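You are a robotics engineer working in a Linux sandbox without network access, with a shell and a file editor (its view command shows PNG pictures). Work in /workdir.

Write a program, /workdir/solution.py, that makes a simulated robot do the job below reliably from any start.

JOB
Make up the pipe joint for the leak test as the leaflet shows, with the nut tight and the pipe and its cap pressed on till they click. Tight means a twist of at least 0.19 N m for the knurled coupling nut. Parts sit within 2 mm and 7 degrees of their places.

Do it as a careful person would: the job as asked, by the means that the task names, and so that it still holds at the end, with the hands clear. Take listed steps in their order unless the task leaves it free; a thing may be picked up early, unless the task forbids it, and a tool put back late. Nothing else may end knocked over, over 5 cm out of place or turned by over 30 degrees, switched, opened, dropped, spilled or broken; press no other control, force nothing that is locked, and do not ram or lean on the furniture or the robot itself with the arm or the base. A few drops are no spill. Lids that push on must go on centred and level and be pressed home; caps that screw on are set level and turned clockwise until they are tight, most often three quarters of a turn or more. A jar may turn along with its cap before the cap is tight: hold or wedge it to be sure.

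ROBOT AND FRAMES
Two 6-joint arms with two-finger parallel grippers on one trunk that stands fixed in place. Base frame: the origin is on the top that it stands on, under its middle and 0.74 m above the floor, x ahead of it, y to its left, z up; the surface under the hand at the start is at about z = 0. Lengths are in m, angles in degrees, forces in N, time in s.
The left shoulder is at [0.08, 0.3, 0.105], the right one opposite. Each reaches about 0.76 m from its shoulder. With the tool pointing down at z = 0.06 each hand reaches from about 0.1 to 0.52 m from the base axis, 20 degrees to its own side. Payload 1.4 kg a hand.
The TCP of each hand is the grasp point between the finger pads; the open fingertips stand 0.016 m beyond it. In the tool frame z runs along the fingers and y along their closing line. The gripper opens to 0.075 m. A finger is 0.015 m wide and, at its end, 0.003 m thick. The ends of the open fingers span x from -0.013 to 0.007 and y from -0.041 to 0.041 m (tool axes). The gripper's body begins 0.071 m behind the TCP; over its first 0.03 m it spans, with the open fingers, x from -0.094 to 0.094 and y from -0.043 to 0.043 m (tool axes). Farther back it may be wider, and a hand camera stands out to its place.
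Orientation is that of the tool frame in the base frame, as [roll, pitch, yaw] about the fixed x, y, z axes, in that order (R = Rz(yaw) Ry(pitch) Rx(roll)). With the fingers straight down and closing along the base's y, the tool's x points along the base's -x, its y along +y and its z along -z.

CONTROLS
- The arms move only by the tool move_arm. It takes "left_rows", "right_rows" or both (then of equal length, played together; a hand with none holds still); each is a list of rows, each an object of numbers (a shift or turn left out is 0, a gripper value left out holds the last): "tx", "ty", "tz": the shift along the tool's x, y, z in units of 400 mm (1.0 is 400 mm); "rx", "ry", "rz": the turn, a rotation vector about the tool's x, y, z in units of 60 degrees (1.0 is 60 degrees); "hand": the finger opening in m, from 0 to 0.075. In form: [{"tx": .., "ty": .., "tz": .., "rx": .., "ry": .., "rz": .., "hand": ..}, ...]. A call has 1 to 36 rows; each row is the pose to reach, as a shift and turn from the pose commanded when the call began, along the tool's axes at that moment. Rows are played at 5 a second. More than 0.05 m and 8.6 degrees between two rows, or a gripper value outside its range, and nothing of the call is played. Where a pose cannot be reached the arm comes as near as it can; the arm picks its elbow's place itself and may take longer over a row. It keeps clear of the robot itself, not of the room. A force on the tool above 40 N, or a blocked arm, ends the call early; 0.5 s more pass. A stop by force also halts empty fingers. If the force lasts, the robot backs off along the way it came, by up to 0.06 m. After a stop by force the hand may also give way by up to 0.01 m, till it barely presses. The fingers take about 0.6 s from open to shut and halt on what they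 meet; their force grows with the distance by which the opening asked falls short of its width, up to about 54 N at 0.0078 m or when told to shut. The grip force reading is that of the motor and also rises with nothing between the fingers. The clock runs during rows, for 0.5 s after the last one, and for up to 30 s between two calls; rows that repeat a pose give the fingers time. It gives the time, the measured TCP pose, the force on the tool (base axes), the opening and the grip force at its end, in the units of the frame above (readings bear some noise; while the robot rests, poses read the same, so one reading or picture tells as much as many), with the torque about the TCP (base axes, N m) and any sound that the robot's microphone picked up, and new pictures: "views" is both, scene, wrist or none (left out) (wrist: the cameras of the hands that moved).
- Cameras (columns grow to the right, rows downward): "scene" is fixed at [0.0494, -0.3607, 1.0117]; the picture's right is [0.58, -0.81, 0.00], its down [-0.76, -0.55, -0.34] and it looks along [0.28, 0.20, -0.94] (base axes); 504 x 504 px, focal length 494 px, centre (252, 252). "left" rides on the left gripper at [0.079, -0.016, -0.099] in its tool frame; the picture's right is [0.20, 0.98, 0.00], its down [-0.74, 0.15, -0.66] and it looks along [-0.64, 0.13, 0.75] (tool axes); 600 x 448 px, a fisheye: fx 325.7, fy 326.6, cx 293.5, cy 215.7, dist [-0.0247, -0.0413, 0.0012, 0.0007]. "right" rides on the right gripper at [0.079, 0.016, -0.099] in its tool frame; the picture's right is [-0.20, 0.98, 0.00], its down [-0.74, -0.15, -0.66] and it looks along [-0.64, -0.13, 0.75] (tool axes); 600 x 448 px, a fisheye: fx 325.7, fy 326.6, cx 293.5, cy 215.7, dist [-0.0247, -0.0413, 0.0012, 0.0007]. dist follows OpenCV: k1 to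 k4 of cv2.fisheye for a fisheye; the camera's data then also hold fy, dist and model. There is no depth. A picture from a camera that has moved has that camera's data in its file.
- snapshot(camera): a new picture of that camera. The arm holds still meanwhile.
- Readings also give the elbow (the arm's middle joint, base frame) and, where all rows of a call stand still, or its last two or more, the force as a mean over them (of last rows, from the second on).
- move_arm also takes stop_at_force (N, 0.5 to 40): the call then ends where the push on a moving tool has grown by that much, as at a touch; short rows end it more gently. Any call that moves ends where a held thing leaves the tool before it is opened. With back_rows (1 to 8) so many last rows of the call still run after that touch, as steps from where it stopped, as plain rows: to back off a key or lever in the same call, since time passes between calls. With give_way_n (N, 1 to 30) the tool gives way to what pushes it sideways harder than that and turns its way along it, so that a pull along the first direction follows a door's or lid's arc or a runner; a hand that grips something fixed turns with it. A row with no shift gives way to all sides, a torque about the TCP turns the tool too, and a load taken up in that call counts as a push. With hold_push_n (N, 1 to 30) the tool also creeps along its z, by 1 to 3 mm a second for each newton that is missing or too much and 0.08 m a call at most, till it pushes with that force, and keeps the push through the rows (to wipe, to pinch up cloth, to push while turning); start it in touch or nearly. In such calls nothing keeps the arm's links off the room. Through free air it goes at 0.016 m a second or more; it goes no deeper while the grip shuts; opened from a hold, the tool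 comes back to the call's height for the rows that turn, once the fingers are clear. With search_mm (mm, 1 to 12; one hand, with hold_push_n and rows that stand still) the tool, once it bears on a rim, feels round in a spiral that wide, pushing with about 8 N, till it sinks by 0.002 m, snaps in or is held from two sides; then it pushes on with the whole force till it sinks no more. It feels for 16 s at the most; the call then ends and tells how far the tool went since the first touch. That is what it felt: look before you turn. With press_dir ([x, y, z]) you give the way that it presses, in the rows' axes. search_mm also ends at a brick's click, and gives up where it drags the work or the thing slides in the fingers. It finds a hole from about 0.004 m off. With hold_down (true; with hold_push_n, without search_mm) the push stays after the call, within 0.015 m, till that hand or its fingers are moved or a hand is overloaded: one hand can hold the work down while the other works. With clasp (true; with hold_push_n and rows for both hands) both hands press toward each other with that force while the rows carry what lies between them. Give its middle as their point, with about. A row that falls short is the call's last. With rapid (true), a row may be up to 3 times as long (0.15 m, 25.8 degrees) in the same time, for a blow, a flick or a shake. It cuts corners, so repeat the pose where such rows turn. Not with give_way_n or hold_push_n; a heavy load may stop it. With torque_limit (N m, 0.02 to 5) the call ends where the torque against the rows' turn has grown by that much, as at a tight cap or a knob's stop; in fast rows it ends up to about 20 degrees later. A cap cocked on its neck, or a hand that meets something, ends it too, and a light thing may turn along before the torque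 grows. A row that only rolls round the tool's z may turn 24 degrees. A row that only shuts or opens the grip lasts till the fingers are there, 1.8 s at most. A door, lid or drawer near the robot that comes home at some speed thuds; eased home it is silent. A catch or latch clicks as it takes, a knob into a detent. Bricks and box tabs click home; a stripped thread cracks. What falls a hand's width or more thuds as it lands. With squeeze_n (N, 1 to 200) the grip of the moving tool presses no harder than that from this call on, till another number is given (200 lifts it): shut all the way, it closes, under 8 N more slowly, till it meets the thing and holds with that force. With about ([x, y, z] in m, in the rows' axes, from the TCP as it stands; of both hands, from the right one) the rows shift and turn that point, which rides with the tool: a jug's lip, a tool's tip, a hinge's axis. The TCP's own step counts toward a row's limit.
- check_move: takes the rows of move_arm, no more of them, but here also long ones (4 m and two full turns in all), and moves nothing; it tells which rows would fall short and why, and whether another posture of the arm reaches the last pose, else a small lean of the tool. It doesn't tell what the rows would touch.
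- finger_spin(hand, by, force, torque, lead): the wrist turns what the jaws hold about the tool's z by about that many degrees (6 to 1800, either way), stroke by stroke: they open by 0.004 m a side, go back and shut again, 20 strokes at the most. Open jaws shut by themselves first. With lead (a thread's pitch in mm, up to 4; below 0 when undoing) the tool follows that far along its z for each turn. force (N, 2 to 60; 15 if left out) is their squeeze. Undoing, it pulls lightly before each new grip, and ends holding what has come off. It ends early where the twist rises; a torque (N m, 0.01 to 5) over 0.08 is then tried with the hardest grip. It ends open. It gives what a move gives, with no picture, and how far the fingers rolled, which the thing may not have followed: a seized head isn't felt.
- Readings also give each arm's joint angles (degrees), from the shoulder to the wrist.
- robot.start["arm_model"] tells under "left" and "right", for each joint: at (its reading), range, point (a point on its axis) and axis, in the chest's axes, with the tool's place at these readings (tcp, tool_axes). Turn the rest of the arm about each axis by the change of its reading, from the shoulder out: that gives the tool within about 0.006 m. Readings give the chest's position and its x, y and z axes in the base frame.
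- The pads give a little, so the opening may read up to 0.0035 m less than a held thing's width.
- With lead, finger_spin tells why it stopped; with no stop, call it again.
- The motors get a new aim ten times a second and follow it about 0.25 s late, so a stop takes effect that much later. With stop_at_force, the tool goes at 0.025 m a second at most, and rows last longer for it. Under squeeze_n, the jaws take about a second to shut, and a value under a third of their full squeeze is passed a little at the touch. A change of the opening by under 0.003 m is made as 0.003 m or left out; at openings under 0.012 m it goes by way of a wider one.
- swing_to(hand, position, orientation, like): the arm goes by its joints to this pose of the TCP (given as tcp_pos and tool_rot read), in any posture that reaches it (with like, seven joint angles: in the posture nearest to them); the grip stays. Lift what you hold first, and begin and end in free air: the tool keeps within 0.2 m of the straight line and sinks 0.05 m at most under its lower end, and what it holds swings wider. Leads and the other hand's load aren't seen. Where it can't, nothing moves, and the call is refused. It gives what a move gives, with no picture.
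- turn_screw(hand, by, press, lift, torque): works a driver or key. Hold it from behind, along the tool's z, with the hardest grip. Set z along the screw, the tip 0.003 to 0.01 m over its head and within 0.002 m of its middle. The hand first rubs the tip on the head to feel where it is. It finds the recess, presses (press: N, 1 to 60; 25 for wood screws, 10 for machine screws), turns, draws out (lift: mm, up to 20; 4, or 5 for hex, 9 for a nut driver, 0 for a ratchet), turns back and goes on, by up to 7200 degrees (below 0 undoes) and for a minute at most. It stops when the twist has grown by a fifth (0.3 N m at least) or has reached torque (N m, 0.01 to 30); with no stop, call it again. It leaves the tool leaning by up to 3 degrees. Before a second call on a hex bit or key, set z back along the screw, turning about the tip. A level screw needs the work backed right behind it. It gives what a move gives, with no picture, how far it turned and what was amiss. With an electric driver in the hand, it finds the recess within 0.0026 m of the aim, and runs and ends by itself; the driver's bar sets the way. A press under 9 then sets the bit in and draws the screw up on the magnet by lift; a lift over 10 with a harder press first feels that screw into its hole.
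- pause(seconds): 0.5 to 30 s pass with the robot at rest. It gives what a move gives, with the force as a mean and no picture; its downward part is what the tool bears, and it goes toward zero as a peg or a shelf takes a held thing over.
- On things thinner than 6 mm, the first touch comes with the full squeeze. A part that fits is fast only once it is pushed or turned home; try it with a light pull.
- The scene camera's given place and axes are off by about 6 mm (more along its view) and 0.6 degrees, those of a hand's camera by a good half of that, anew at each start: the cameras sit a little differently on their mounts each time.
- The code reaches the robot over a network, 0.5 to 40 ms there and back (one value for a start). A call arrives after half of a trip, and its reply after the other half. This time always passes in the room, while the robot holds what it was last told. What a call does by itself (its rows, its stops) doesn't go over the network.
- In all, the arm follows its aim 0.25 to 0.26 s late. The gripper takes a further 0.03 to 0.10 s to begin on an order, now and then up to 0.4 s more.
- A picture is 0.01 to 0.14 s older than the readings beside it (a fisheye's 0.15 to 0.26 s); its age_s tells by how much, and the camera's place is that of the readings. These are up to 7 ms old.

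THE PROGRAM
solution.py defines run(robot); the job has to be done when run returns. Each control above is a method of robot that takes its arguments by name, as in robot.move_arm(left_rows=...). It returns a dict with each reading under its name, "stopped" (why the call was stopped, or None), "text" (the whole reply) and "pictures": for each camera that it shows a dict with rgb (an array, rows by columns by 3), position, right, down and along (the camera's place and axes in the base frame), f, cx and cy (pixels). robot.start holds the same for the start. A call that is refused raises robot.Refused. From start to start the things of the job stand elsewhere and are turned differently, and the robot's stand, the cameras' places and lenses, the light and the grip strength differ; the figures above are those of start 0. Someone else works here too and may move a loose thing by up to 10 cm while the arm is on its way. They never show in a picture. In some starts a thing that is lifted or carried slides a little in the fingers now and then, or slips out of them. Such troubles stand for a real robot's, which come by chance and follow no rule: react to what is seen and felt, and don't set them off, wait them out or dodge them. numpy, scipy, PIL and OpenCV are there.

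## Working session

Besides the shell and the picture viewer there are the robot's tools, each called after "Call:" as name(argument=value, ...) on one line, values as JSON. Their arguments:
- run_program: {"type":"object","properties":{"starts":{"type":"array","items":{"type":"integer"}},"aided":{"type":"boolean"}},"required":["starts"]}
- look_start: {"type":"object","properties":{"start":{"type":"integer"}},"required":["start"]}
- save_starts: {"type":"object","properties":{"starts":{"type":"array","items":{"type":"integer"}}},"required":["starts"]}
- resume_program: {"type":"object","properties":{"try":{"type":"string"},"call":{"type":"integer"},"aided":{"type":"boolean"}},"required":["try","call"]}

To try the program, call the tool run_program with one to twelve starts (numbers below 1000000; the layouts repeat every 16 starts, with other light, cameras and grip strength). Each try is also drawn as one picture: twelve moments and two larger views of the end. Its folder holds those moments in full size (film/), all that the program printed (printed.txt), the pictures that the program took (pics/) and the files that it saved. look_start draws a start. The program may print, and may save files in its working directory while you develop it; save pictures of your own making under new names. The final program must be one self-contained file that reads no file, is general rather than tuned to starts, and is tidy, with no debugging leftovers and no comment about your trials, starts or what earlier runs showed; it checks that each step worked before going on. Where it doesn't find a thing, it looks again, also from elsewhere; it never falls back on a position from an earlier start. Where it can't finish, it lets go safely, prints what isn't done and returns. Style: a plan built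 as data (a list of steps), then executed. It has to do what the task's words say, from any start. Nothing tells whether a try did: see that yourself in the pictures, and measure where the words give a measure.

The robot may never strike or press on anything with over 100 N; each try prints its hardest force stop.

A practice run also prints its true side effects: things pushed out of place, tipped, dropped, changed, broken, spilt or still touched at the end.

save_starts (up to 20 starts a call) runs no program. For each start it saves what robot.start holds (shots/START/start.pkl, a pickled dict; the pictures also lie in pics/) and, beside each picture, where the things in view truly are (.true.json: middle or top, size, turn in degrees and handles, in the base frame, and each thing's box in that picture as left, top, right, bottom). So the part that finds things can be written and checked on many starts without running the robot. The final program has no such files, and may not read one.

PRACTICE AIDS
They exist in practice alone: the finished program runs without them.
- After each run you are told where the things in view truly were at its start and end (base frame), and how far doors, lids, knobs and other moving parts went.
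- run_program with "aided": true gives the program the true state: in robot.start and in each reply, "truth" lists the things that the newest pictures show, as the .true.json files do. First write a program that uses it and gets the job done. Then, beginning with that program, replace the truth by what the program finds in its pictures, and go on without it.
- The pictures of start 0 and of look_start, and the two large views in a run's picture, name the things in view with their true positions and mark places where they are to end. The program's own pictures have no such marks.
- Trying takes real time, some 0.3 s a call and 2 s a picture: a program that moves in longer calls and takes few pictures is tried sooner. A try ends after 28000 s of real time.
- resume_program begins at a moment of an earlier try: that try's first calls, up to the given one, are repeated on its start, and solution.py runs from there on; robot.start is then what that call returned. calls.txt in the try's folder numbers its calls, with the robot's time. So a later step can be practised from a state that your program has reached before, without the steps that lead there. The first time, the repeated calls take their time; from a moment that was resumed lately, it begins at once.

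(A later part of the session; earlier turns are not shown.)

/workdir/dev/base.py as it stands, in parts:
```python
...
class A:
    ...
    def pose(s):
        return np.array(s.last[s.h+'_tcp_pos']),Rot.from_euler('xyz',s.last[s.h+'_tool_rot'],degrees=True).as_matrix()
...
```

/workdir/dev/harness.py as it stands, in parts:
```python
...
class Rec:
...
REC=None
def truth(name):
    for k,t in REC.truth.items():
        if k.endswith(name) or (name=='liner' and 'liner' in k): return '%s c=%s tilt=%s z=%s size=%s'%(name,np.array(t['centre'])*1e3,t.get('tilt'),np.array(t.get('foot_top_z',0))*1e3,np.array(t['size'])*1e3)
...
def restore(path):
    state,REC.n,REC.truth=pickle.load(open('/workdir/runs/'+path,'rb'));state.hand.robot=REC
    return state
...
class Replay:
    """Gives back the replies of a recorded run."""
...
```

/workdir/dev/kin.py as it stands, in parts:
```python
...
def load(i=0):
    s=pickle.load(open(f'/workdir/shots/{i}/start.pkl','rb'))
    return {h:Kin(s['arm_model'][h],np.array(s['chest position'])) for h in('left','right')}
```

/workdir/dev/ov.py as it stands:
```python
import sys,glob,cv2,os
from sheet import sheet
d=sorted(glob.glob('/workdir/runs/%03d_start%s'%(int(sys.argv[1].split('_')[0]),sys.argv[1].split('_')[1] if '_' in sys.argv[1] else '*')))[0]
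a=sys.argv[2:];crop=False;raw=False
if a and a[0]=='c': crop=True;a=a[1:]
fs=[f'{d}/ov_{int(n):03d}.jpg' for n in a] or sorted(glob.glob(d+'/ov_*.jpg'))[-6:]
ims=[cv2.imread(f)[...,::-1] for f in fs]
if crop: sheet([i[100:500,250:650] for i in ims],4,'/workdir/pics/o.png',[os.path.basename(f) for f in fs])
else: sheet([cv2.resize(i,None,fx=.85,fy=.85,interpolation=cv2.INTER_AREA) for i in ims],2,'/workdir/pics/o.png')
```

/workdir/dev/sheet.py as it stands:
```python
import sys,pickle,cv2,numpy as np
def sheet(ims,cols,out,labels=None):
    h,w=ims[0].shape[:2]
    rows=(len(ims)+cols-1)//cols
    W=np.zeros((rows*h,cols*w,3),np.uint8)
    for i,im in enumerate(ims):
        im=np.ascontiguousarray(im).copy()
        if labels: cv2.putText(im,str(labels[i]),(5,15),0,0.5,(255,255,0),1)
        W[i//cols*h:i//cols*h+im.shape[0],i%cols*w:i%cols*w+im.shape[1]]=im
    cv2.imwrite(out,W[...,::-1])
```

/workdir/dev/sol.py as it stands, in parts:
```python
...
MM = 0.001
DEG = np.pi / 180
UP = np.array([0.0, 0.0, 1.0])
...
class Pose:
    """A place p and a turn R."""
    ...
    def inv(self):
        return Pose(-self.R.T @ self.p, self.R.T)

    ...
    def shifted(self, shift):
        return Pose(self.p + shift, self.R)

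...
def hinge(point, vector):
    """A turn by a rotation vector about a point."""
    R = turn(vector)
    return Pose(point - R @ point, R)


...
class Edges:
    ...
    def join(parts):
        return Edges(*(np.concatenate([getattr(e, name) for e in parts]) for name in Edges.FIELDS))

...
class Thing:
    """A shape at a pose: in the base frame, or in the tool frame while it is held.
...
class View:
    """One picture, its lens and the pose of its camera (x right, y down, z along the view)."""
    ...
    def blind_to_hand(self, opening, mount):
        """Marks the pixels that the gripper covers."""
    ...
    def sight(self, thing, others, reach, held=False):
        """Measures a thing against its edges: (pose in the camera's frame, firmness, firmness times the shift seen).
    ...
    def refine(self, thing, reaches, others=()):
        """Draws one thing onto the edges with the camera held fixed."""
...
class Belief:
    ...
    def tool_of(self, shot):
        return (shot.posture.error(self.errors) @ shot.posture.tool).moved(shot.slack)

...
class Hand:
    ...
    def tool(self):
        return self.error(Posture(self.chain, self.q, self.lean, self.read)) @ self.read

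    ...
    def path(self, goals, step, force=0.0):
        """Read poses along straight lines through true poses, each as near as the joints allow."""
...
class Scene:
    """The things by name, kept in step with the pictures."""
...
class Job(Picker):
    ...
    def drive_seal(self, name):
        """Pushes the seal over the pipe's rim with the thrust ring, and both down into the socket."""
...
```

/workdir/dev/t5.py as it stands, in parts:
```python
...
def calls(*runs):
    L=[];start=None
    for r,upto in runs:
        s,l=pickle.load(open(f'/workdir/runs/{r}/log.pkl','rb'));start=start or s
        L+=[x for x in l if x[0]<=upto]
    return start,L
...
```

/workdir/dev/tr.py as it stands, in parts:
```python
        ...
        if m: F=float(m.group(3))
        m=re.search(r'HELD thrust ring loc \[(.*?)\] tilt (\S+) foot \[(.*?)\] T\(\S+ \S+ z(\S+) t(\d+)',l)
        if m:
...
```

```bash
cd /workdir/dev; python l2.py 52 256 420 | sed 's/thrust ring loc/loc/; s/pip[.0-9/]* thr[.0-9/]*//' | cut -c1-170 | head -70; echo ...;  python l2.py 52 720 810 | sed 's/thrust ring loc/loc/; s/pip[.0-9/]* thr[.0-9/]*//' | cut -c1-170
```

```text
#256 23 z176.2 F-1,-1,21 o32.1/50 @258 |  loc [ .8 .2 12.1] tilt 1.3 foot [ -1.1 .1 162.5] T(267 -200 z163 t1 y-111)
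#259 23 z184.7 F-1,1,0 o31.9/48 @261 |  loc [ .8 .2 12.1] tilt 1.0 foot [ -1.1 .1 167.5] T(268 -200 z168 t7 y-107)
#262 9 z181.3 F-1,-0,-2 o31.9/48 @264 |  loc [ .8 .2 12.1] tilt .2 foot [ -.8 .3 163.9] T(268 -200 z165 t6 y-107)
#265 9 z183.0 F-1,0,1 o31.9/48 @267 |  loc [ .8 .2 12.1] tilt .1 foot [ -.8 -.3 165.9] T(268 -200 z166 t6 y-107)
#268 26 z171.4 F-2,0,24 o31.9/49 @270 |  loc [ .8 .2 12.1] tilt .6 foot [ -2.5 .1 159.4 ] T(266 -201 z160 t5 y-108)
#271 25 z177.3 F-1,-1,-4 o31.9/49 @273 |  loc [ .8 .2 12.1] tilt 2.1 foot [ -2.6 .3 159.9] T(267 -200 z160 t8 y-107)
#274 9 z177.6 F1,-1,-3 o31.9/49 @276 |  loc [ .8 .2 12.1] tilt .9 foot [ -2.3 .2 16.0] T(266 -200 z160 t7 y-107)
#277 9 z177.7 F1,-0,-4 o31.9/49 @279 |  loc [ .8 .2 12.1] tilt .8 foot [ -2.2 .4 16.0] T(267 -200 z161 t7 y-107)
#280 9 z177.9 F0,0,-4 o31.9/49 @282 |  loc [ .8 .2 12.1] tilt .5 foot [ -2.1 .5 16.4] T(267 -200 z161 t6 y-107)
#283 10 z178.3 F0,-1,-2 o31.9/50 @285 |  loc [ .8 .2 12.1] tilt .4 foot [ -2.3 .1 16.5] T(267 -200 z161 t6 y-107)
#286 10 z178.7 F-0,-1,-3 o31.9/49 @288 |  loc [ .8 .2 12.1] tilt .6 foot [ -2.1 .0 16.9] T(267 -200 z162 t7 y-107)
#289 10 z178.8 F-0,-0,-2 o31.9/49 @291 |  loc [ .8 .2 12.1] tilt .6 foot [ -1.9 .0 161.0] T(267 -200 z162 t7 y-107)
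#292 18 z178.3 F-1,-1,4 o31.9/49 @294 |  loc [ .8 .2 12.1] tilt 1.2 foot [ -1.6 .4 16.5 ] T(267 -200 z162 t5 y-107)
#295 31 z174.4 F-1,-1,18 o31.9/49 @297 |  loc [ .8 .2 12.1] tilt 1.1 foot [ -1.7 .1 159.3] T(267 -200 z161 t5 y-108)
#298 10 z179.7 F-0,-0,-8 o31.9/49 @300 |  loc [ .8 .2 12.1] tilt 2.3 foot [ -1.8 .3 161.5 ] T(268 -200 z161 t9 y-107)
#301 13 z180.7 F-0,-1,0 o31.9/49 @303 |  loc [-.0 .4 9.0] tilt .8 foot [ -1.0 .4 165.8] T(268 -200 z165 t5 y-107)
#304 11 z180.6 F-2,-1,-0 o31.9/49 @306 |  loc [-.0 .4 9.0] tilt .7 foot [ -.7 .2 165.7] T(268 -200 z164 t5 y-107)
#307 11 z180.5 F-0,0,2 o31.9/49 @309 |  loc [-.0 .4 9.0] tilt .5 foot [ -.7 .2 165.6] T(268 -200 z164 t5 y-107)
#310 11 z180.2 F-3,-1,0 o31.9/49 @312 |  loc [-.0 .4 9.0] tilt .5 foot [ -.7 .5 165.5] T(268 -199 z164 t5 y-107)
#313 11 z180.0 F-2,-1,1 o31.9/49 @315 |  loc [-.0 .4 9.0] tilt .5 foot [ -.5 .4 165.3] T(268 -200 z164 t5 y-107)
#316 11 z179.9 F-2,-1,5 o31.9/49 @318 |  loc [-.0 .4 9.0] tilt .6 foot [ -.4 .5 165.2] T(268 -199 z164 t5 y-107)
#319 16 z177.8 F-3,-1,8 o31.9/50 @321 |  loc [-.0 .4 9.0] tilt 2.1 foot [ 1.1 .3 163.5] T(269 -199 z163 t3 y-107)
#322 29 z174.5 F-3,0,18 o31.9/49 @324 |  loc [-.0 .4 9.0] tilt 2.8 foot [ .5 .0 162.8] T(269 -199 z162 t4 y-108)
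#325 21 z177.6 F-2,-1,0 o31.9/49 @327 |  loc [-.0 .4 9.0] tilt .6 foot [ 1.0 .0 162.5] T(270 -199 z160 t8 y-107)
#328 16 z177.6 F-2,-1,8 o31.9/49 @330 |  loc [-.0 .4 9.0] tilt 1.7 foot [ 1.0 .3 162.7] T(270 -199 z162 t6 y-108)
#331 29 z174.0 F-0,-1,19 o31.9/49 @333 |  loc [-.0 .4 9.0] tilt 2.5 foot [ 1.0 .4 162.3] T(269 -199 z161 t6 y-108)
#334 20 z177.5 F1,-1,0 o31.9/49 @336 |  loc [-.0 .4 9.0] tilt .7 foot [ 1.7 .1 162.6] T(270 -199 z160 t9 y-107)
#337 11 z177.8 F-1,-1,1 o31.9/49 @339 |  loc [-.0 .4 9.0] tilt 1.2 foot [ 2.3 .2 163.1] T(270 -199 z161 t7 y-107)
#340 10 z177.7 F-0,0,4 o31.9/49 @342 |  loc [-.0 .4 9.0] tilt 1.0 foot [ 2.7 .0 163.0] T(271 -199 z161 t7 y-108)
#343 10 z177.6 F-0,-1,3 o31.9/49 @345 |  loc [-.0 .4 9.0] tilt 1.2 foot [ 2.5 -.2 162.9] T(270 -199 z161 t7 y-107)
#346 10 z177.4 F-1,-1,1 o31.9/49 @348 |  loc [-.0 .4 9.0] tilt 1.0 foot [ 2.1 -.2 163.0] T(270 -199 z161 t7 y-108)
#349 9 z177.4 F-0,0,2 o31.9/49 @351 |  loc [-.0 .4 9.0] tilt 1.0 foot [ 1.7 .3 162.8] T(270 -199 z161 t7 y-108)
#352 9 z177.4 F0,-0,3 o31.9/49 @354 |  loc [-.0 .4 9.0] tilt 1.1 foot [ 1.8 .2 162.7] T(270 -199 z161 t7 y-107)
#355 13 z177.1 F-1,0,10 o31.9/49 @357 |  loc [-.0 .4 9.0] tilt 2.4 foot [ 2.0 .1 163.1] T(270 -199 z161 t6 y-108)
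#358 25 z174.1 F0,0,19 o31.9/49 @360 |  loc [-.0 .4 9.0] tilt 3.2 foot [ 1.1 .1 162.3] T(269 -199 z161 t6 y-108)
#361 11 z185.0 F1,-1,-1 o31.9/49 @363 |  loc [.1 .0 9.3] tilt 3.2 foot [ 2.6 -.6 17.1 ] T(271 -199 z167 t10 y-107)
#364 12 z178.2 F-0,-0,2 o31.9/49 @366 |  loc [.1 .0 9.3] tilt .7 foot [ -.7 .4 163.3] T(267 -200 z162 t6 y-108)
#367 9 z178.1 F-1,-1,3 o31.9/50 @369 |  loc [.1 .0 9.3] tilt .4 foot [ -.7 .1 163.4] T(268 -200 z162 t7 y-107)
#370 10 z178.0 F-2,-0,3 o31.9/49 @372 |  loc [.1 .0 9.3] tilt .7 foot [ -.2 -.0 163.4] T(268 -200 z162 t6 y-108)
#373 10 z177.9 F-1,0,5 o31.9/49 @375 |  loc [.1 .0 9.3] tilt .5 foot [ -.1 -.1 163.3] T(268 -200 z162 t6 y-108)
#376 10 z177.8 F-1,-0,4 o31.9/50 @378 |  loc [.1 .0 9.3] tilt .4 foot [ -.4 -.1 163.1] T(268 -200 z161 t7 y-108)
#379 10 z177.7 F-1,-0,4 o31.9/49 @381 |  loc [.1 .0 9.3] tilt .6 foot [ -.0 .0 163.1] T(268 -200 z161 t6 y-108)
#382 11 z176.8 F-2,-0,10 o31.9/49 @384 |  loc [.1 .0 9.3] tilt 2.3 foot [ -.0 .0 162.3] T(268 -199 z162 t5 y-108)
#385 26 z173.9 F-2,-1,21 o31.9/50 @387 |  loc [.1 .0 9.3] tilt 2.9 foot [ .0 .3 162.1] T(268 -199 z162 t4 y-108)
#388 22 z177.5 F-0,-0,4 o31.9/49 @390 |  loc [.1 .0 9.3] tilt .7 foot [ -.2 .1 162.5] T(268 -199 z160 t8 y-108)
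#391 10 z177.4 F0,-1,4 o31.9/49 @393 |  loc [.1 .0 9.3] tilt .4 foot [ .1 .2 162.5] T(269 -199 z161 t7 y-107)
#394 10 z177.5 F-1,-0,6 o31.9/49 @396 |  loc [.1 .0 9.3] tilt .6 foot [ .2 .1 162.3] T(269 -199 z161 t7 y-107)
#397 10 z177.5 F1,-1,4 o31.9/50 @399 |  loc [.1 .0 9.3] tilt .4 foot [ .3 .0 162.4] T(269 -199 z161 t7 y-108)
#400 10 z177.2 F-2,1,4 o31.9/49 @402 |  loc [.1 .0 9.3] tilt .8 foot [ .3 .0 162.1] T(269 -199 z161 t6 y-107)
#403 11 z176.8 F-1,-0,11 o31.9/48 @405 |  loc [.1 .0 9.3] tilt 1.8 foot [ .5 .2 162.2] T(269 -199 z161 t5 y-108)
#406 26 z174.0 F-1,-0,20 o31.9/49 @408 |  loc [.1 .0 9.3] tilt 2.9 foot [ .2 -.0 161.9] T(269 -199 z162 t4 y-108)
#409 22 z177.1 F1,0,4 o31.9/49 @411 |  loc [.1 .0 9.3] tilt 1.3 foot [ .6 .2 162.1] T(269 -199 z160 t8 y-107)
#412 10 z177.1 F0,-0,4 o31.9/49 @414 |  loc [.1 .0 9.3] tilt .4 foot [ .6 .1 161.6] T(269 -199 z161 t7 y-108)
#415 10 z177.1 F-1,-0,3 o31.9/49 @417 |  loc [.1 .0 9.3] tilt .0 foot [ .6 .1 161.8] T(269 -199 z161 t7 y-108)
#418 10 z177.1 F0,0,4 o31.9/49 @420 |  loc [.1 .0 9.3] tilt .3 foot [ .8 .0 161.6] T(269 -199 z161 t7 y-107)
...
    look pipe:0.85/88 thrust:0.37/80 HELD loc [-0.53  0.18  7.2 ] tilt 2.5 foot [  5.56   0.43 162.63] T(273 -197 z161 t4 y-108)
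#722 34 z170.7 F0,1,16 o31.9/49 @724 |  loc [-.5 .1 7.2 ] tilt 3.9 foot [ 7.6 .2 16.1] T(275 -196 z159 t5 y-107)
#725 26 z174.9 F2,2,-1 o31.9/49 @727 |  loc [-.5 .1 7.2 ] tilt .2 foot [ 6.4 .0 161.3] T(274 -196 z161 t1 y-108)
#728 12 z175.3 F2,2,-2 o31.9/49 @730 |  loc [-.5 .1 7.2 ] tilt 1.2 foot [ 6.2 .1 161.6] T(274 -196 z161 t2 y-108)
#731 12 z176.0 F2,1,2 o31.9/49 @733 |  loc [-.5 .1 7.2 ] tilt 1.2 foot [ 5.9 .2 162.2] T(274 -197 z161 t2 y-108)
#734 12 z176.4 F3,3,2 o31.9/49 @736 |  loc [-.5 .1 7.2 ] tilt 1.4 foot [ 5.6 .3 161.8] T(273 -197 z162 t2 y-108)
#737 12 z176.5 F3,2,1 o31.9/49 @739 |  loc [-.5 .1 7.2 ] tilt 1.0 foot [ 5.5 .0 162.7] T(273 -197 z162 t2 y-108)
#740 12 z176.8 F-0,1,-0 o31.9/49 @742 |  loc [-.5 .1 7.2 ] tilt 1.3 foot [ 5.0 .3 162.8] T(273 -197 z162 t2 y-108)
#743 12 z177.0 F1,1,1 o31.9/49 @745 |  loc [-.5 .1 7.2 ] tilt 1.0 foot [ 4.9 .4 163.2] T(272 -197 z163 t2 y-108)
#746 15 z176.0 F-1,-0,7 o31.9/49 @748 |  loc [-.5 .1 7.2 ] tilt 2.6 foot [ 5.6 .4 162.4] T(273 -197 z162 t4 y-108)
#749 33 z170.7 F0,-1,16 o31.9/48 @751 |  loc [-.5 .1 7.2 ] tilt 4.2 foot [ 7.4 -.0 159.4] T(274 -196 z159 t5 y-108)
#752 14 z184.7 F-0,0,-1 o31.9/49 @754 |  loc [-.5 .1 7.2] tilt .7 foot [ -.5 .7 17.4] T(267 -199 z170 t1 y-108)
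#755 12 z176.5 F-1,-2,4 o31.9/49 @757 |  loc [-.5 .1 7.2] tilt 1.7 foot [ -7.8 -.1 163.1] T(262 -203 z163 t1 y-108)
#758 12 z175.1 F-2,-1,1 o31.9/49 @760 |  loc [-.5 .1 7.2] tilt .9 foot [ -7.0 .8 161.4] T(262 -202 z161 t0 y-108)
#761 11 z175.3 F-1,-1,5 o31.9/49 @763 |  loc [-.5 .1 7.2] tilt .8 foot [ -6.9 .5 161.6] T(262 -202 z161 t1 y-108)
#764 11 z175.2 F-2,-1,4 o31.9/49 @766 |  loc [-.5 .1 7.2] tilt .7 foot [ -6.7 .8 161.5] T(262 -202 z161 t1 y-108)
#767 11 z175.2 F-2,1,5 o31.9/48 @769 |  loc [-.5 .1 7.2] tilt .4 foot [ -6.5 .8 161.4] T(262 -202 z161 t1 y-108)
#770 10 z175.1 F-1,1,4 o31.9/49 @772 |  loc [-.5 .1 7.2] tilt .2 foot [ -6.3 .8 161.3] T(262 -202 z161 t1 y-108)
#773 10 z175.0 F-1,-1,3 o31.9/49 @775 |  loc [-.5 .1 7.2] tilt .4 foot [ -6.0 .8 161.2] T(263 -202 z161 t1 y-108)
#776 12 z174.4 F-4,-2,9 o31.9/49 @778 |  loc [-.5 .1 7.2] tilt 1.5 foot [ -5.7 .9 162.1] T(263 -201 z160 t3 y-108)
#779 36 z169.2 F-3,-2,20 o31.9/49
#780 4 z169.5 F-6,-2,19 o31.9/49 @782 |  loc [-.5 .1 7.2] tilt 1.9 foot [ -6.3 1.1 159.5] T(262 -202 z158 t3 y-108)
#783 27 z173.7 F-1,-0,3 o31.9/49 @785 |  loc [-.5 .1 7.2] tilt .9 foot [ -5.2 .5 159.9] T(263 -201 z160 t0 y-108)
#786 10 z173.9 F-1,-1,4 o31.9/48 @788 |  loc [-.5 .1 7.2] tilt .1 foot [ -5.0 .7 16.1] T(263 -201 z160 t1 y-108)
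#789 10 z173.9 F-3,-1,1 o31.9/49 @791 |  loc [-.5 .1 7.2] tilt .1 foot [ -4.9 .6 159.9] T(263 -201 z160 t1 y-108)
#792 10 z174.1 F-4,0,1 o31.9/49 @794 |  loc [-.5 .1 7.2] tilt .3 foot [ -4.8 .4 16.3] T(264 -201 z160 t2 y-108)
#795 10 z174.1 F-2,-1,2 o31.9/49 @797 |  loc [-.5 .1 7.2] tilt .0 foot [ -4.7 .5 16.3 ] T(264 -201 z160 t1 y-108)
#798 10 z174.2 F-2,-1,3 o31.9/49 @800 |  loc [-.5 .1 7.2] tilt .0 foot [ -4.5 .5 16.3] T(264 -201 z160 t1 y-108)
#801 11 z174.4 F-2,-1,2 o31.9/49 @803 |  loc [-.5 .1 7.2] tilt .5 foot [ -4.1 .5 16.4 ] T(264 -201 z160 t2 y-108)
#804 17 z174.2 F-4,-1,7 o31.9/49 @806 |  loc [-.5 .1 7.2] tilt 1.8 foot [ -4.2 .8 161.4] T(264 -201 z159 t3 y-108)
#807 36 z169.5 F-6,-0,16 o31.9/49
#808 9 z169.4 F-3,-2,20 o31.9/49 @810 |  loc [-.5 .1 7.2] tilt 1.9 foot [ -4.4 .5 159.1] T(264 -201 z158 t3 y-107)
```

```bash
cd /workdir/dev; python l2.py 52 811 999 | sed 's/thrust ring loc/loc/; s/pip[.0-9/]* thr[.0-9/]*//' | cut -c1-190 | tail -42; python ov.py 52 c 255 258 261 270 273 303 363 393
```

```text
#823 11 z175.2 F-2,-1,-2 o31.9/49 @825 |  loc [-.5 .1 7.2] tilt 1.1 foot [ -.5 .7 161.4] T(268 -199 z160 t3 y-108)
#826 11 z175.3 F-1,-1,-0 o31.9/49 @828 |  loc [-.5 .1 7.2] tilt .9 foot [ -.3 .5 161.6] T(268 -199 z161 t2 y-108)
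#829 11 z175.8 F-1,-2,-0 o31.9/49 @831 |  loc [-.5 .1 7.2] tilt .9 foot [ .1 1.1 161.8] T(268 -199 z161 t2 y-108)
#832 18 z175.0 F-0,0,2 o31.9/49 @834 |  loc [-.5 .1 7.2] tilt 4.4 foot [ 13.7 1.5 161.8] T(279 -192 z159 t6 y-107)
#835 36 z171.0 F1,-2,16 o31.9/48
#836 10 z170.7 F0,-1,16 o31.9/49 @838 |  loc [-.5 .1 7.2] tilt 5.1 foot [ 13.3 1.0 161.6] T(279 -193 z159 t7 y-108)
#839 13 z182.0 F-1,0,-0 o31.9/49 @841 |  loc [-.5 .2 7.2] tilt .3 foot [ -.4 .6 168.7] T(268 -200 z168 t1 y-108)
#842 11 z177.4 F-0,-0,0 o31.9/48 @844 |  loc [-.5 .2 7.2] tilt 2.7 foot [ 6.3 1.1 164.2] T(273 -196 z162 t4 y-108)
#845 11 z177.1 F0,-1,1 o31.9/49 @847 |  loc [-.5 .2 7.2] tilt 2.3 foot [ 4.5 1.1 163.8] T(272 -196 z162 t4 y-108)
#848 11 z176.6 F-0,-0,0 o31.9/49 @850 |  loc [-.5 .2 7.2] tilt 2.1 foot [ 3.9 .3 163.3] T(272 -198 z161 t4 y-108)
#851 10 z176.4 F2,1,1 o31.9/48 @853 |  loc [-.5 .2 7.2] tilt 1.5 foot [ 1.7 1.3 162.6] T(269 -198 z161 t3 y-108)
#854 10 z175.8 F0,0,1 o31.9/49 @856 |  loc [-.5 .2 7.2] tilt 1.2 foot [ -.0 .9 162.2] T(268 -199 z161 t3 y-108)
#857 9 z176.0 F-1,0,-0 o31.9/48 @859 |  loc [-.5 .2 7.2] tilt 1.2 foot [ -1.3 .5 162.2] T(267 -200 z161 t3 y-108)
#860 15 z174.6 F-3,-2,4 o31.9/49 @862 |  loc [-.5 .2 7.2] tilt 2.2 foot [ -.1 .4 161.3] T(268 -199 z160 t4 y-107)
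#863 36 z164.8 F0,0,13 o31.9/49
#864 5 z164.0 F-0,0,15 o31.9/50 @866 |  loc [-.5 .2 7.2] tilt 1.4 foot [ -1.8 .7 155.2] T(267 -200 z153 t3 y-108)
  > thread -> None
#867 13 z155.8 F-2,-1,15 o31.9/49 @869 |  loc [-.5 .2 7.2] tilt 1.8 foot [ -1.5 .6 146.0] T(267 -200 z144 t3 y-108)
#870 13 z141.9 F-1,-1,13 o31.9/49 @872 |  loc [-.5 .2 7.2] tilt 1.0 foot [ -2.0 .8 132.4] T(267 -200 z131 t2 y-108)
#873 15 z124.6 F-0,1,12 o31.9/49 @875 |  loc [-.5 .2 7.2] tilt .5 foot [ -1.6 .7 114.1] T(267 -200 z113 t2 y-108)
#876 14 z109.0 F-1,-0,13 o31.9/49 @878 |  loc [-.5 .2 7.2] tilt .5 foot [ -1.6 .7 10.3] T(267 -200 z98 t2 y-108)
#879 14 z100.7 F-3,-3,20 o31.9/49 @881 |  loc [-.5 .2 7.2] tilt .8 foot [-.6 .4 92.7] T(267 -200 z90 t2 y-108)
#882 11 z100.6 F-2,-1,20 o31.9/49 right hand out of reach, approached as far as the arm can: row 3 (row 3: the arm would meet the robot's body; short by 0.004 m and 1.0 degrees) @884 |  loc 
#885 10 z100.8 F-2,1,18 o31.9/49 @887 |  loc [-.5 .2 7.2] tilt .3 foot [-.9 .6 93.0] T(267 -200 z90 t2 y-108)
  > slide 0.08700000000000001 10 18 -> 0.09303788408633018
#888 4 h45.7 z100.9 F-2,2,16 o45.6/0
#889 16 z102.6 F1,3,7 o45.8/0 @891 | sta.73/136 pip.44/31 cap1.00/12 gri1.00/60 lin1.00/42 TIPS [-4.2 4.5 85.0]sealT(267 -200 z80 t172 y118) thruT(267 -200 z86 t6 y-109)
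#892 9 z94.6 F2,1,4 o46.0/0 @894 | sta.70/131 pip.29/22 cap.96/68 gri1.00/40 lin1.00/42
#895 10 z94.3 F-0,0,2 o46.0/0 @897 | sta.71/135 pip.28/21 cap.94/66 gri1.00/40 lin1.00/42
#898 10 z94.5 F-0,0,2 o46.0/0 @900 | sta.71/137 pip.32/24 cap.96/65 gri1.00/40 lin1.00/42
#901 11 z94.6 F1,-0,2 o46.0/0 @903 | sta.70/133 pip.30/22 cap.96/64 gri1.00/40 lin1.00/42
#904 11 z94.5 F0,0,2 o46.0/0 @906 | sta.70/142 pip.31/23 cap.92/56 gri1.00/36 lin1.00/42
#907 11 z94.1 F-1,0,1 o46.0/0 @909 | sta.69/140 pip.28/21 cap.90/52 gri1.00/40 lin1.00/42
#910 4 h27.5 z94.5 F-1,-0,1 o27.9/0
#911 16 z93.5 F-0,-2,6 o27.2/1 @913 | sta.82/91 cap.95/56 gri1.00/57 lin1.00/42
#914 20 z89.2 F-5,-4,24 o28.1/5 @916 | sta.83/100 cap.94/44 gri1.00/58 lin1.00/42
  > slide 0.087 8 26 -> 0.07460982076415815
#917 4 z93.0 F-1,-1,3 o27.2/1 stopped in row 4 (right hand): the held thing left the tool
#918 4 h50.0 z92.9 F-1,-1,1 o50.2/0
  > tamp thrust ring -> None
    sealT(267 -200 z81 t173 y119) thrust ringT(267 -200 z85 t7 y-111)
== checkpoint 3 call 918
```

View /workdir/pics/o.png

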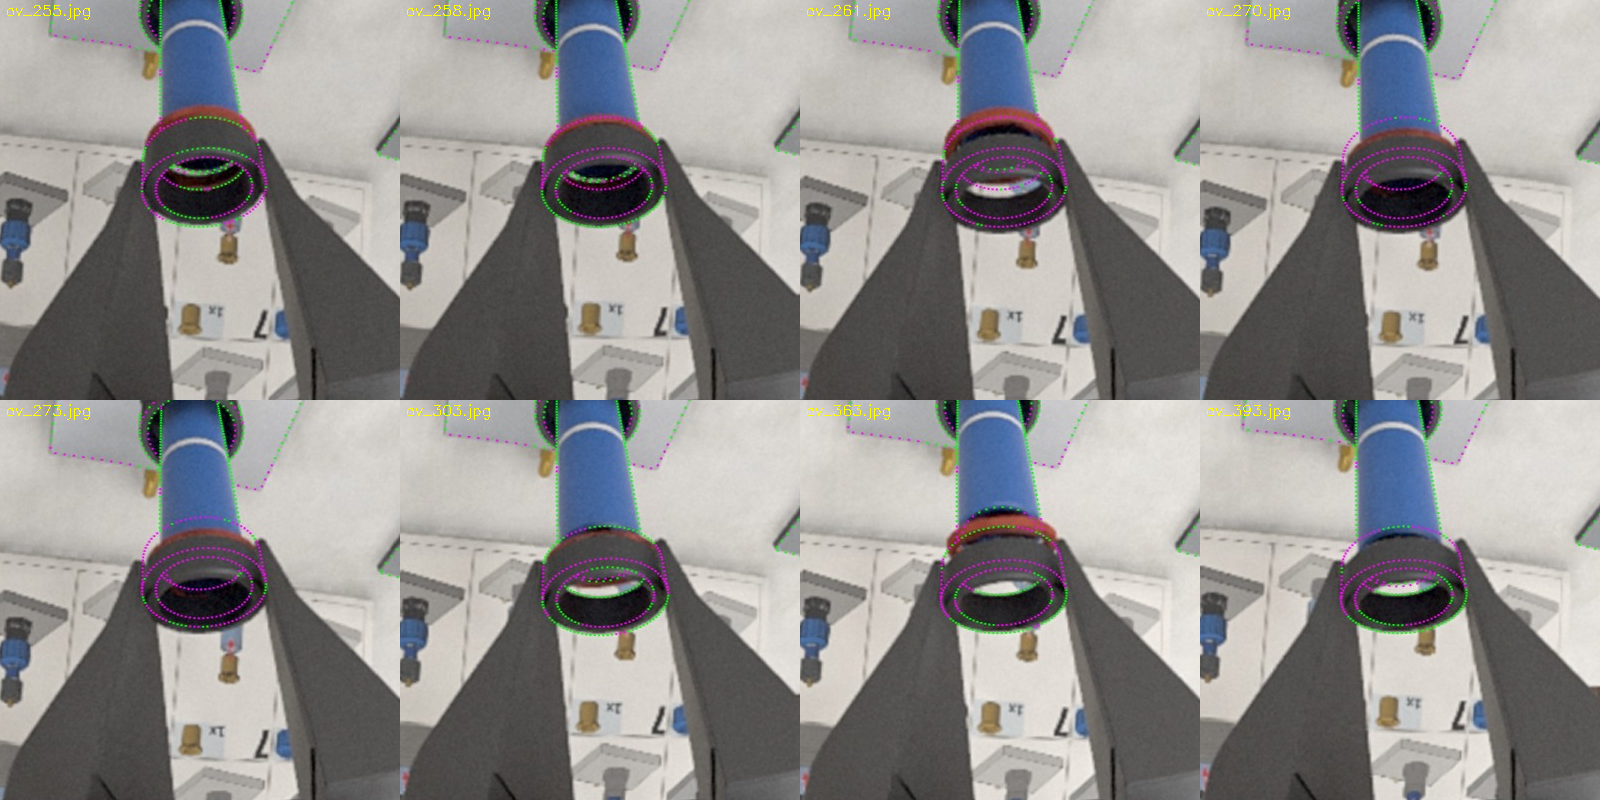

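```bash
cd /workdir/dev; cat > pv.py <<'E'
"""collect frames with a held thrust ring near the pipe: pv.py RUN_START [cp]"""
import sys,os,glob,pickle,copy
import harness as H, j
from harness import *
run=sorted(glob.glob('/workdir/runs/%03d_start%s'%(int(sys.argv[1].split('_')[0]),sys.argv[1].split('_')[1])))[0]
os.chdir(run);H.LOG=open('/dev/null','w')
rp=Replay(os.path.basename(run));H.REC=Rec(rp)
job=restore(os.path.basename(run)+'/cp_2.pkl');rp.i=[k for k,c in enumerate(rp.calls) if c[0]==H.REC.n][0]+1
look=Scene.look;out=[]
def look2(sc,*a,**k):
    look(sc,*a,**k)
    if job.held=='thrust ring' and job.hand.tool.p[2]>0.15:
        pic=rp.calls[rp.i-1][3]['pictures']['right'];t=H.REC.truth['thrust ring']
        out.append(dict(n=H.REC.n,pic=pic,tool=sc.belief.tool_of(sc.shot),mount=sc.belief.mount,local=sc['thrust ring'].pose,pinch=job.pinch,truth=t,opening=job.hand.opening,F=job.hand.force,axis=job.axis))
        if len(out)>45: raise StopIteration
Scene.look=look2
try: job.drive_seal('thrust ring')
except (StopIteration,Trouble,IndexError): pass
pickle.dump(out,open('/workdir/dev/pv_%s.pkl'%sys.argv[1],'wb'));print(sys.argv[1],len(out))
E
nproc; for s in 52_67 51_59 51_60 51_61 51_62 51_63 51_64 51_65 51_66 51_68 51_69 51_70; do echo $s; done | OMP_NUM_THREADS=1 xargs -P 4 -n 1 python pv.py; python - <<'E'
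import pickle
print(pickle.load(open('/workdir/dev/pv_52_67.pkl','rb'))[5]['truth'])
E
```

```text
2
51_60 7
51_59 8
51_61 14
51_62 7
51_63 6
52_67 46
51_64 12
51_65 12
51_66 8
51_68 7
51_69 11
51_70 17
{'name': 'thrust ring', 'centre': [0.268, -0.2, 0.173], 'size': [0.034, 0.034, 0.012], 'yaw': -107.0, 'tilt': 6, 'foot_top_z': [0.165, 0.181]}
```

```bash
cd /workdir/dev; cat > pv2.py <<'E'
import sys,glob,pickle,time
from harness import *
def load(d):
    pic=dict(d['pic']);pic['rgb']=cv2.imdecode(pic['rgb'],1)
    v=View(pic);v.pose=d['tool']@d['mount'];v.blind_to_hand(d['opening'],d['mount']);return v
def trial(d,local,sd):
    pinch=d['pinch'];h=0.006*UP
    local=local.shifted(-pinch.inv()(local(h))[0]*pinch.R[:,0])
    doubt=np.r_[np.array(sd[:3])*MM,np.array(sd[3:])*DEG]
    return Thing('thrust ring',d['tool']@local,doubt,True,d['tool']@Pose(local(h),pinch.R))
def est(d,sd,pivots,slides):
    v=load(d);l=d['local'];pipe=Thing('pipe',d['axis']@Pose(0.04*UP))
    T=[trial(d,(hinge(l(0.006*UP),[0,p*DEG,0])@l).shifted(s*MM*d['pinch'].axis),sd) for p in pivots for s in slides]
    for t in T: v.refine(t,(3,2,2),[pipe])
    for t in T: v.sight(t,[pipe],2,True)
    T.sort(key=lambda t:-t.match*t.support)
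    return T
if __name__=='__main__':
  for f in sys.argv[1:]:
    D=pickle.load(open('pv_%s.pkl'%f,'rb'))[:16];print(f)
    for d in D:
        T=est(d,[0.3,0.3,1.5,0.5,2.5,0.5],range(-12,13,4),(-4,-2,0,2));t=T[0]
        piv=lambda P:np.degrees(np.arctan2(*(d['tool'].R.T@P.axis)[[0,2]]*-1))-np.degrees(np.arctan2(*(d['tool'].R.T@UP)[[0,2]]*-1))
        print('  ',d['n'],'true t%d z%.0f'%(d['truth']['tilt'],d['truth']['centre'][2]*1e3),'old %.1f z%.1f'%(piv(d['tool']@d['local']),(d['tool']@d['local'])(0.006*UP)[2]*1e3),'|',' '.join('%.1f z%.1f (%.2f)'%(piv(t.pose),t.pose(0.006*UP)[2]*1e3,t.match) for t in T[:3]))
E
time python pv2.py 52_67 51_61 51_62 51_66 51_70 51_59
```

```text
52_67
   249 true t1 z184 old -0.5 z184.9 | -0.7 z184.4 (0.59) -0.6 z184.4 (0.59) -0.8 z184.4 (0.59)
   252 true t0 z171 old 0.2 z172.4 | -6.6 z171.0 (0.47) -6.8 z171.0 (0.47) -6.9 z171.1 (0.47)
   255 true t0 z171 old -0.1 z172.8 | -6.4 z171.5 (0.54) -6.2 z171.5 (0.53) -6.1 z171.6 (0.53)
   258 true t1 z169 old -1.3 z169.7 | 0.7 z170.2 (0.44) 0.7 z170.3 (0.44) 0.6 z170.3 (0.44)
   261 true t7 z176 old 1.1 z174.5 | -2.3 z176.8 (0.51) -1.6 z177.0 (0.51) -2.3 z176.6 (0.51)
   264 true t6 z173 old 0.1 z171.1 | 5.7 z174.8 (0.51) 0.3 z174.3 (0.48) -0.0 z174.2 (0.48)
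   267 true t6 z175 old 0.1 z173.0 | 0.8 z175.9 (0.57) 0.7 z175.9 (0.57) 1.0 z175.9 (0.57)
   270 true t5 z169 old -0.6 z166.5 | 0.3 z169.3 (0.46) 0.4 z169.3 (0.46) 0.6 z169.3 (0.46)
   273 true t8 z169 old 2.0 z166.9 | 3.5 z169.8 (0.51) 3.4 z169.8 (0.51) 3.3 z169.8 (0.51)
   276 true t7 z169 old 0.8 z167.1 | 2.2 z170.0 (0.48) 2.1 z170.0 (0.48) 2.0 z170.0 (0.48)
   279 true t7 z169 old 0.8 z167.4 | 1.4 z170.2 (0.47) 2.0 z170.2 (0.47) 1.9 z170.2 (0.47)
   282 true t6 z170 old 0.5 z167.6 | 2.0 z170.4 (0.50) 1.8 z170.5 (0.50) 1.9 z170.4 (0.50)
   285 true t6 z170 old 0.3 z168.0 | 1.7 z170.8 (0.52) 1.8 z170.8 (0.52) 3.4 z171.1 (0.52)
   288 true t7 z170 old 0.6 z168.2 | 1.5 z171.0 (0.55) 1.7 z171.0 (0.55) 1.8 z171.0 (0.54)
   291 true t7 z170 old 0.6 z168.3 | 1.4 z171.1 (0.56) 1.6 z171.1 (0.56) 1.7 z171.1 (0.56)
   294 true t5 z170 old -1.3 z167.9 | -0.6 z170.7 (0.53) -0.3 z170.8 (0.52) -0.2 z170.8 (0.52)
51_61
   141 true t1 z184 old 0.8 z183.9 | 0.1 z183.5 (0.57) 1.7 z183.8 (0.57) 1.1 z183.7 (0.55)
   144 true t0 z172 old 0.1 z171.5 | -5.7 z170.2 (0.52) -6.5 z170.1 (0.51) -6.3 z170.2 (0.51)
   147 true t0 z172 old 0.1 z171.3 | -2.5 z170.7 (0.55) -6.5 z169.9 (0.54) -2.6 z170.7 (0.54)
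   150 true t0 z171 old 0.4 z170.9 | -6.2 z169.7 (0.53) -2.3 z170.4 (0.53) -2.4 z170.4 (0.53)
   153 true t1 z169 old -0.7 z169.2 | -2.3 z168.7 (0.41) -6.7 z167.9 (0.41) -2.5 z168.7 (0.41)
   156 true t2 z170 old 1.8 z169.2 | -4.4 z168.0 (0.49) -4.2 z168.0 (0.49) -4.0 z168.0 (0.48)
   159 true t0 z171 old 0.3 z170.6 | -5.7 z169.3 (0.52) -5.9 z169.3 (0.51) -6.0 z169.3 (0.51)
   163 true t4 z164 old -0.3 z163.9 | -5.5 z163.6 (0.45) -5.6 z163.6 (0.45) -5.8 z163.6 (0.45)
   166 true t3 z166 old 1.9 z165.2 | -5.1 z164.8 (0.45) -5.2 z164.8 (0.45) -5.3 z164.8 (0.45)
   169 true t5 z167 old 0.3 z166.8 | -10.5 z165.8 (0.53) -10.7 z165.8 (0.53) -10.7 z165.8 (0.53)
   172 true t5 z168 old 0.3 z167.3 | -11.5 z166.2 (0.53) -11.5 z166.2 (0.52) -11.4 z166.2 (0.52)
   175 true t6 z164 old -0.7 z163.7 | -7.6 z163.5 (0.46) -7.5 z163.5 (0.46) -7.1 z163.6 (0.46)
   179 true t4 z152 old 1.0 z151.3 | -5.2 z151.1 (0.50) -5.3 z151.2 (0.50) -5.7 z151.1 (0.50)
   182 true t5 z143 old -1.0 z142.4 | -5.4 z142.3 (0.44) -5.5 z142.4 (0.44) -6.1 z142.4 (0.43)
51_62
   133 true t1 z186 old 0.3 z186.2 | 0.1 z186.0 (0.63) 0.2 z186.0 (0.63) 0.3 z186.0 (0.62)
   136 true t1 z172 old 0.3 z172.1 | -5.3 z170.9 (0.57) -5.2 z171.0 (0.57) -5.1 z170.9 (0.56)
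   139 true t8 z165 old 0.5 z164.6 | -8.1 z164.5 (0.55) -8.0 z164.5 (0.54) -7.9 z164.5 (0.54)
   142 true t9 z169 old 0.9 z169.4 | -13.6 z168.8 (0.59) -13.4 z168.9 (0.59) -9.7 z169.4 (0.51)
   145 true t10 z168 old -0.0 z167.8 | -16.3 z167.0 (0.58) -15.0 z167.3 (0.56) -10.9 z167.8 (0.49)
   148 true t10 z165 old -0.6 z165.2 | -10.9 z165.3 (0.54) -11.1 z165.2 (0.54) -11.4 z165.2 (0.53)
   152 true t7 z154 old 0.6 z154.4 | -7.2 z154.4 (0.51) -7.5 z154.4 (0.50) -7.4 z154.4 (0.50)
51_66
   137 true t1 z186 old 0.1 z186.6 | 0.1 z186.5 (0.56) 0.5 z186.5 (0.56) -0.1 z186.4 (0.56)
   140 true t0 z172 old -0.0 z172.4 | -5.4 z171.3 (0.57) -5.6 z171.3 (0.57) -5.6 z171.3 (0.57)
   143 true t11 z164 old -0.2 z163.5 | -11.3 z163.7 (0.46) -11.6 z163.6 (0.46) -11.3 z163.6 (0.46)
   146 true t12 z169 old 0.7 z168.4 | -12.2 z168.9 (0.47) -12.9 z168.7 (0.47) -12.8 z168.8 (0.47)
   149 true t13 z168 old -0.2 z167.1 | -20.3 z166.1 (0.54) -13.6 z167.5 (0.45) -13.4 z167.6 (0.44)
   152 true t13 z169 old -0.4 z168.4 | -13.8 z168.7 (0.44) -13.7 z168.7 (0.44) -12.9 z168.9 (0.40)
   155 true t13 z165 old -1.0 z164.2 | -15.0 z164.5 (0.48) -14.9 z164.5 (0.48) -14.9 z164.5 (0.47)
   160 true t8 z156 old -0.0 z155.2 | -9.8 z155.6 (0.46) -9.9 z155.6 (0.46) -9.7 z155.7 (0.46)
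51_70
   132 true t1 z183 old -0.6 z184.5 | -0.5 z184.1 (0.59) -0.7 z184.1 (0.58) -0.8 z184.1 (0.57)
   135 true t0 z171 old -0.4 z172.0 | -1.8 z171.4 (0.55) -1.7 z171.4 (0.55) -1.8 z171.4 (0.54)
   138 true t7 z168 old -1.6 z169.3 | 2.5 z168.3 (0.44) 2.3 z168.3 (0.44) 2.3 z168.3 (0.44)
   141 true t10 z171 old 1.4 z172.4 | 6.3 z171.5 (0.52) 6.3 z171.5 (0.51) 3.9 z171.1 (0.50)
   144 true t9 z169 old -0.0 z170.1 | 4.0 z169.2 (0.57) 4.1 z169.2 (0.57) 4.1 z169.2 (0.57)
   147 true t9 z170 old 0.1 z170.7 | 3.4 z169.7 (0.58) 3.5 z169.7 (0.58) 3.3 z169.7 (0.57)
   150 true t9 z171 old -0.0 z172.0 | 4.5 z171.1 (0.55) 4.3 z171.1 (0.55) 4.4 z171.0 (0.55)
   153 true t14 z165 old -1.1 z165.4 | 11.3 z165.0 (0.50) 11.5 z165.0 (0.50) 11.0 z164.9 (0.49)
   156 true t16 z168 old 1.2 z168.5 | 11.0 z167.8 (0.45) 13.4 z168.2 (0.45) 11.1 z167.9 (0.44)
   159 true t15 z168 old 0.1 z167.9 | 11.1 z167.3 (0.45) 11.8 z167.4 (0.45) 9.6 z167.1 (0.45)
   162 true t15 z168 old -0.1 z168.8 | 11.0 z168.3 (0.46) 9.2 z168.1 (0.45) 9.1 z168.0 (0.44)
   165 true t14 z165 old -0.8 z164.9 | 11.5 z164.5 (0.52) 11.9 z164.7 (0.52) 11.8 z164.7 (0.52)
   168 true t12 z162 old -0.9 z161.2 | 9.1 z162.5 (0.47) 9.2 z162.5 (0.47) 9.3 z162.5 (0.47)
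   171 true t12 z162 old -2.5 z161.1 | 8.8 z162.4 (0.50) 8.8 z162.4 (0.50) 8.8 z162.4 (0.50)
   174 true t13 z162 old -2.3 z160.8 | 9.6 z162.1 (0.48) 9.5 z162.0 (0.48) 9.4 z162.0 (0.48)
   177 true t13 z162 old -2.4 z160.5 | 10.3 z161.9 (0.46) 9.8 z161.8 (0.46) 10.3 z161.9 (0.45)
51_59
   144 true t1 z186 old 0.1 z185.8 | -0.5 z185.4 (0.58) 0.8 z185.6 (0.54) -0.0 z185.5 (0.54)
   147 true t0 z171 old 0.2 z171.0 | -4.1 z170.0 (0.52) -4.1 z170.0 (0.52) -5.5 z169.9 (0.51)
   150 true t0 z171 old -0.1 z170.9 | -2.4 z170.3 (0.56) -2.5 z170.3 (0.56) -3.9 z169.9 (0.53)
   153 true t7 z163 old -0.6 z163.3 | -8.7 z163.3 (0.49) -8.5 z163.3 (0.48) -8.3 z163.3 (0.48)
   156 true t7 z167 old 0.5 z165.7 | -13.5 z165.0 (0.51) -13.3 z165.0 (0.51) -8.0 z165.9 (0.44)
   159 true t8 z168 old -0.1 z167.7 | -7.9 z167.9 (0.50) -8.1 z167.9 (0.50) -8.0 z167.9 (0.49)
   162 true t8 z163 old -0.8 z162.3 | -9.0 z162.5 (0.45) -8.6 z162.6 (0.46) -8.6 z162.6 (0.46)
   166 true t5 z144 old 1.3 z143.2 | -7.2 z144.2 (0.43) -4.0 z143.4 (0.39) -3.3 z143.3 (0.39)
real	0m21.014s
user	0m20.887s
sys	0m0.328s
```

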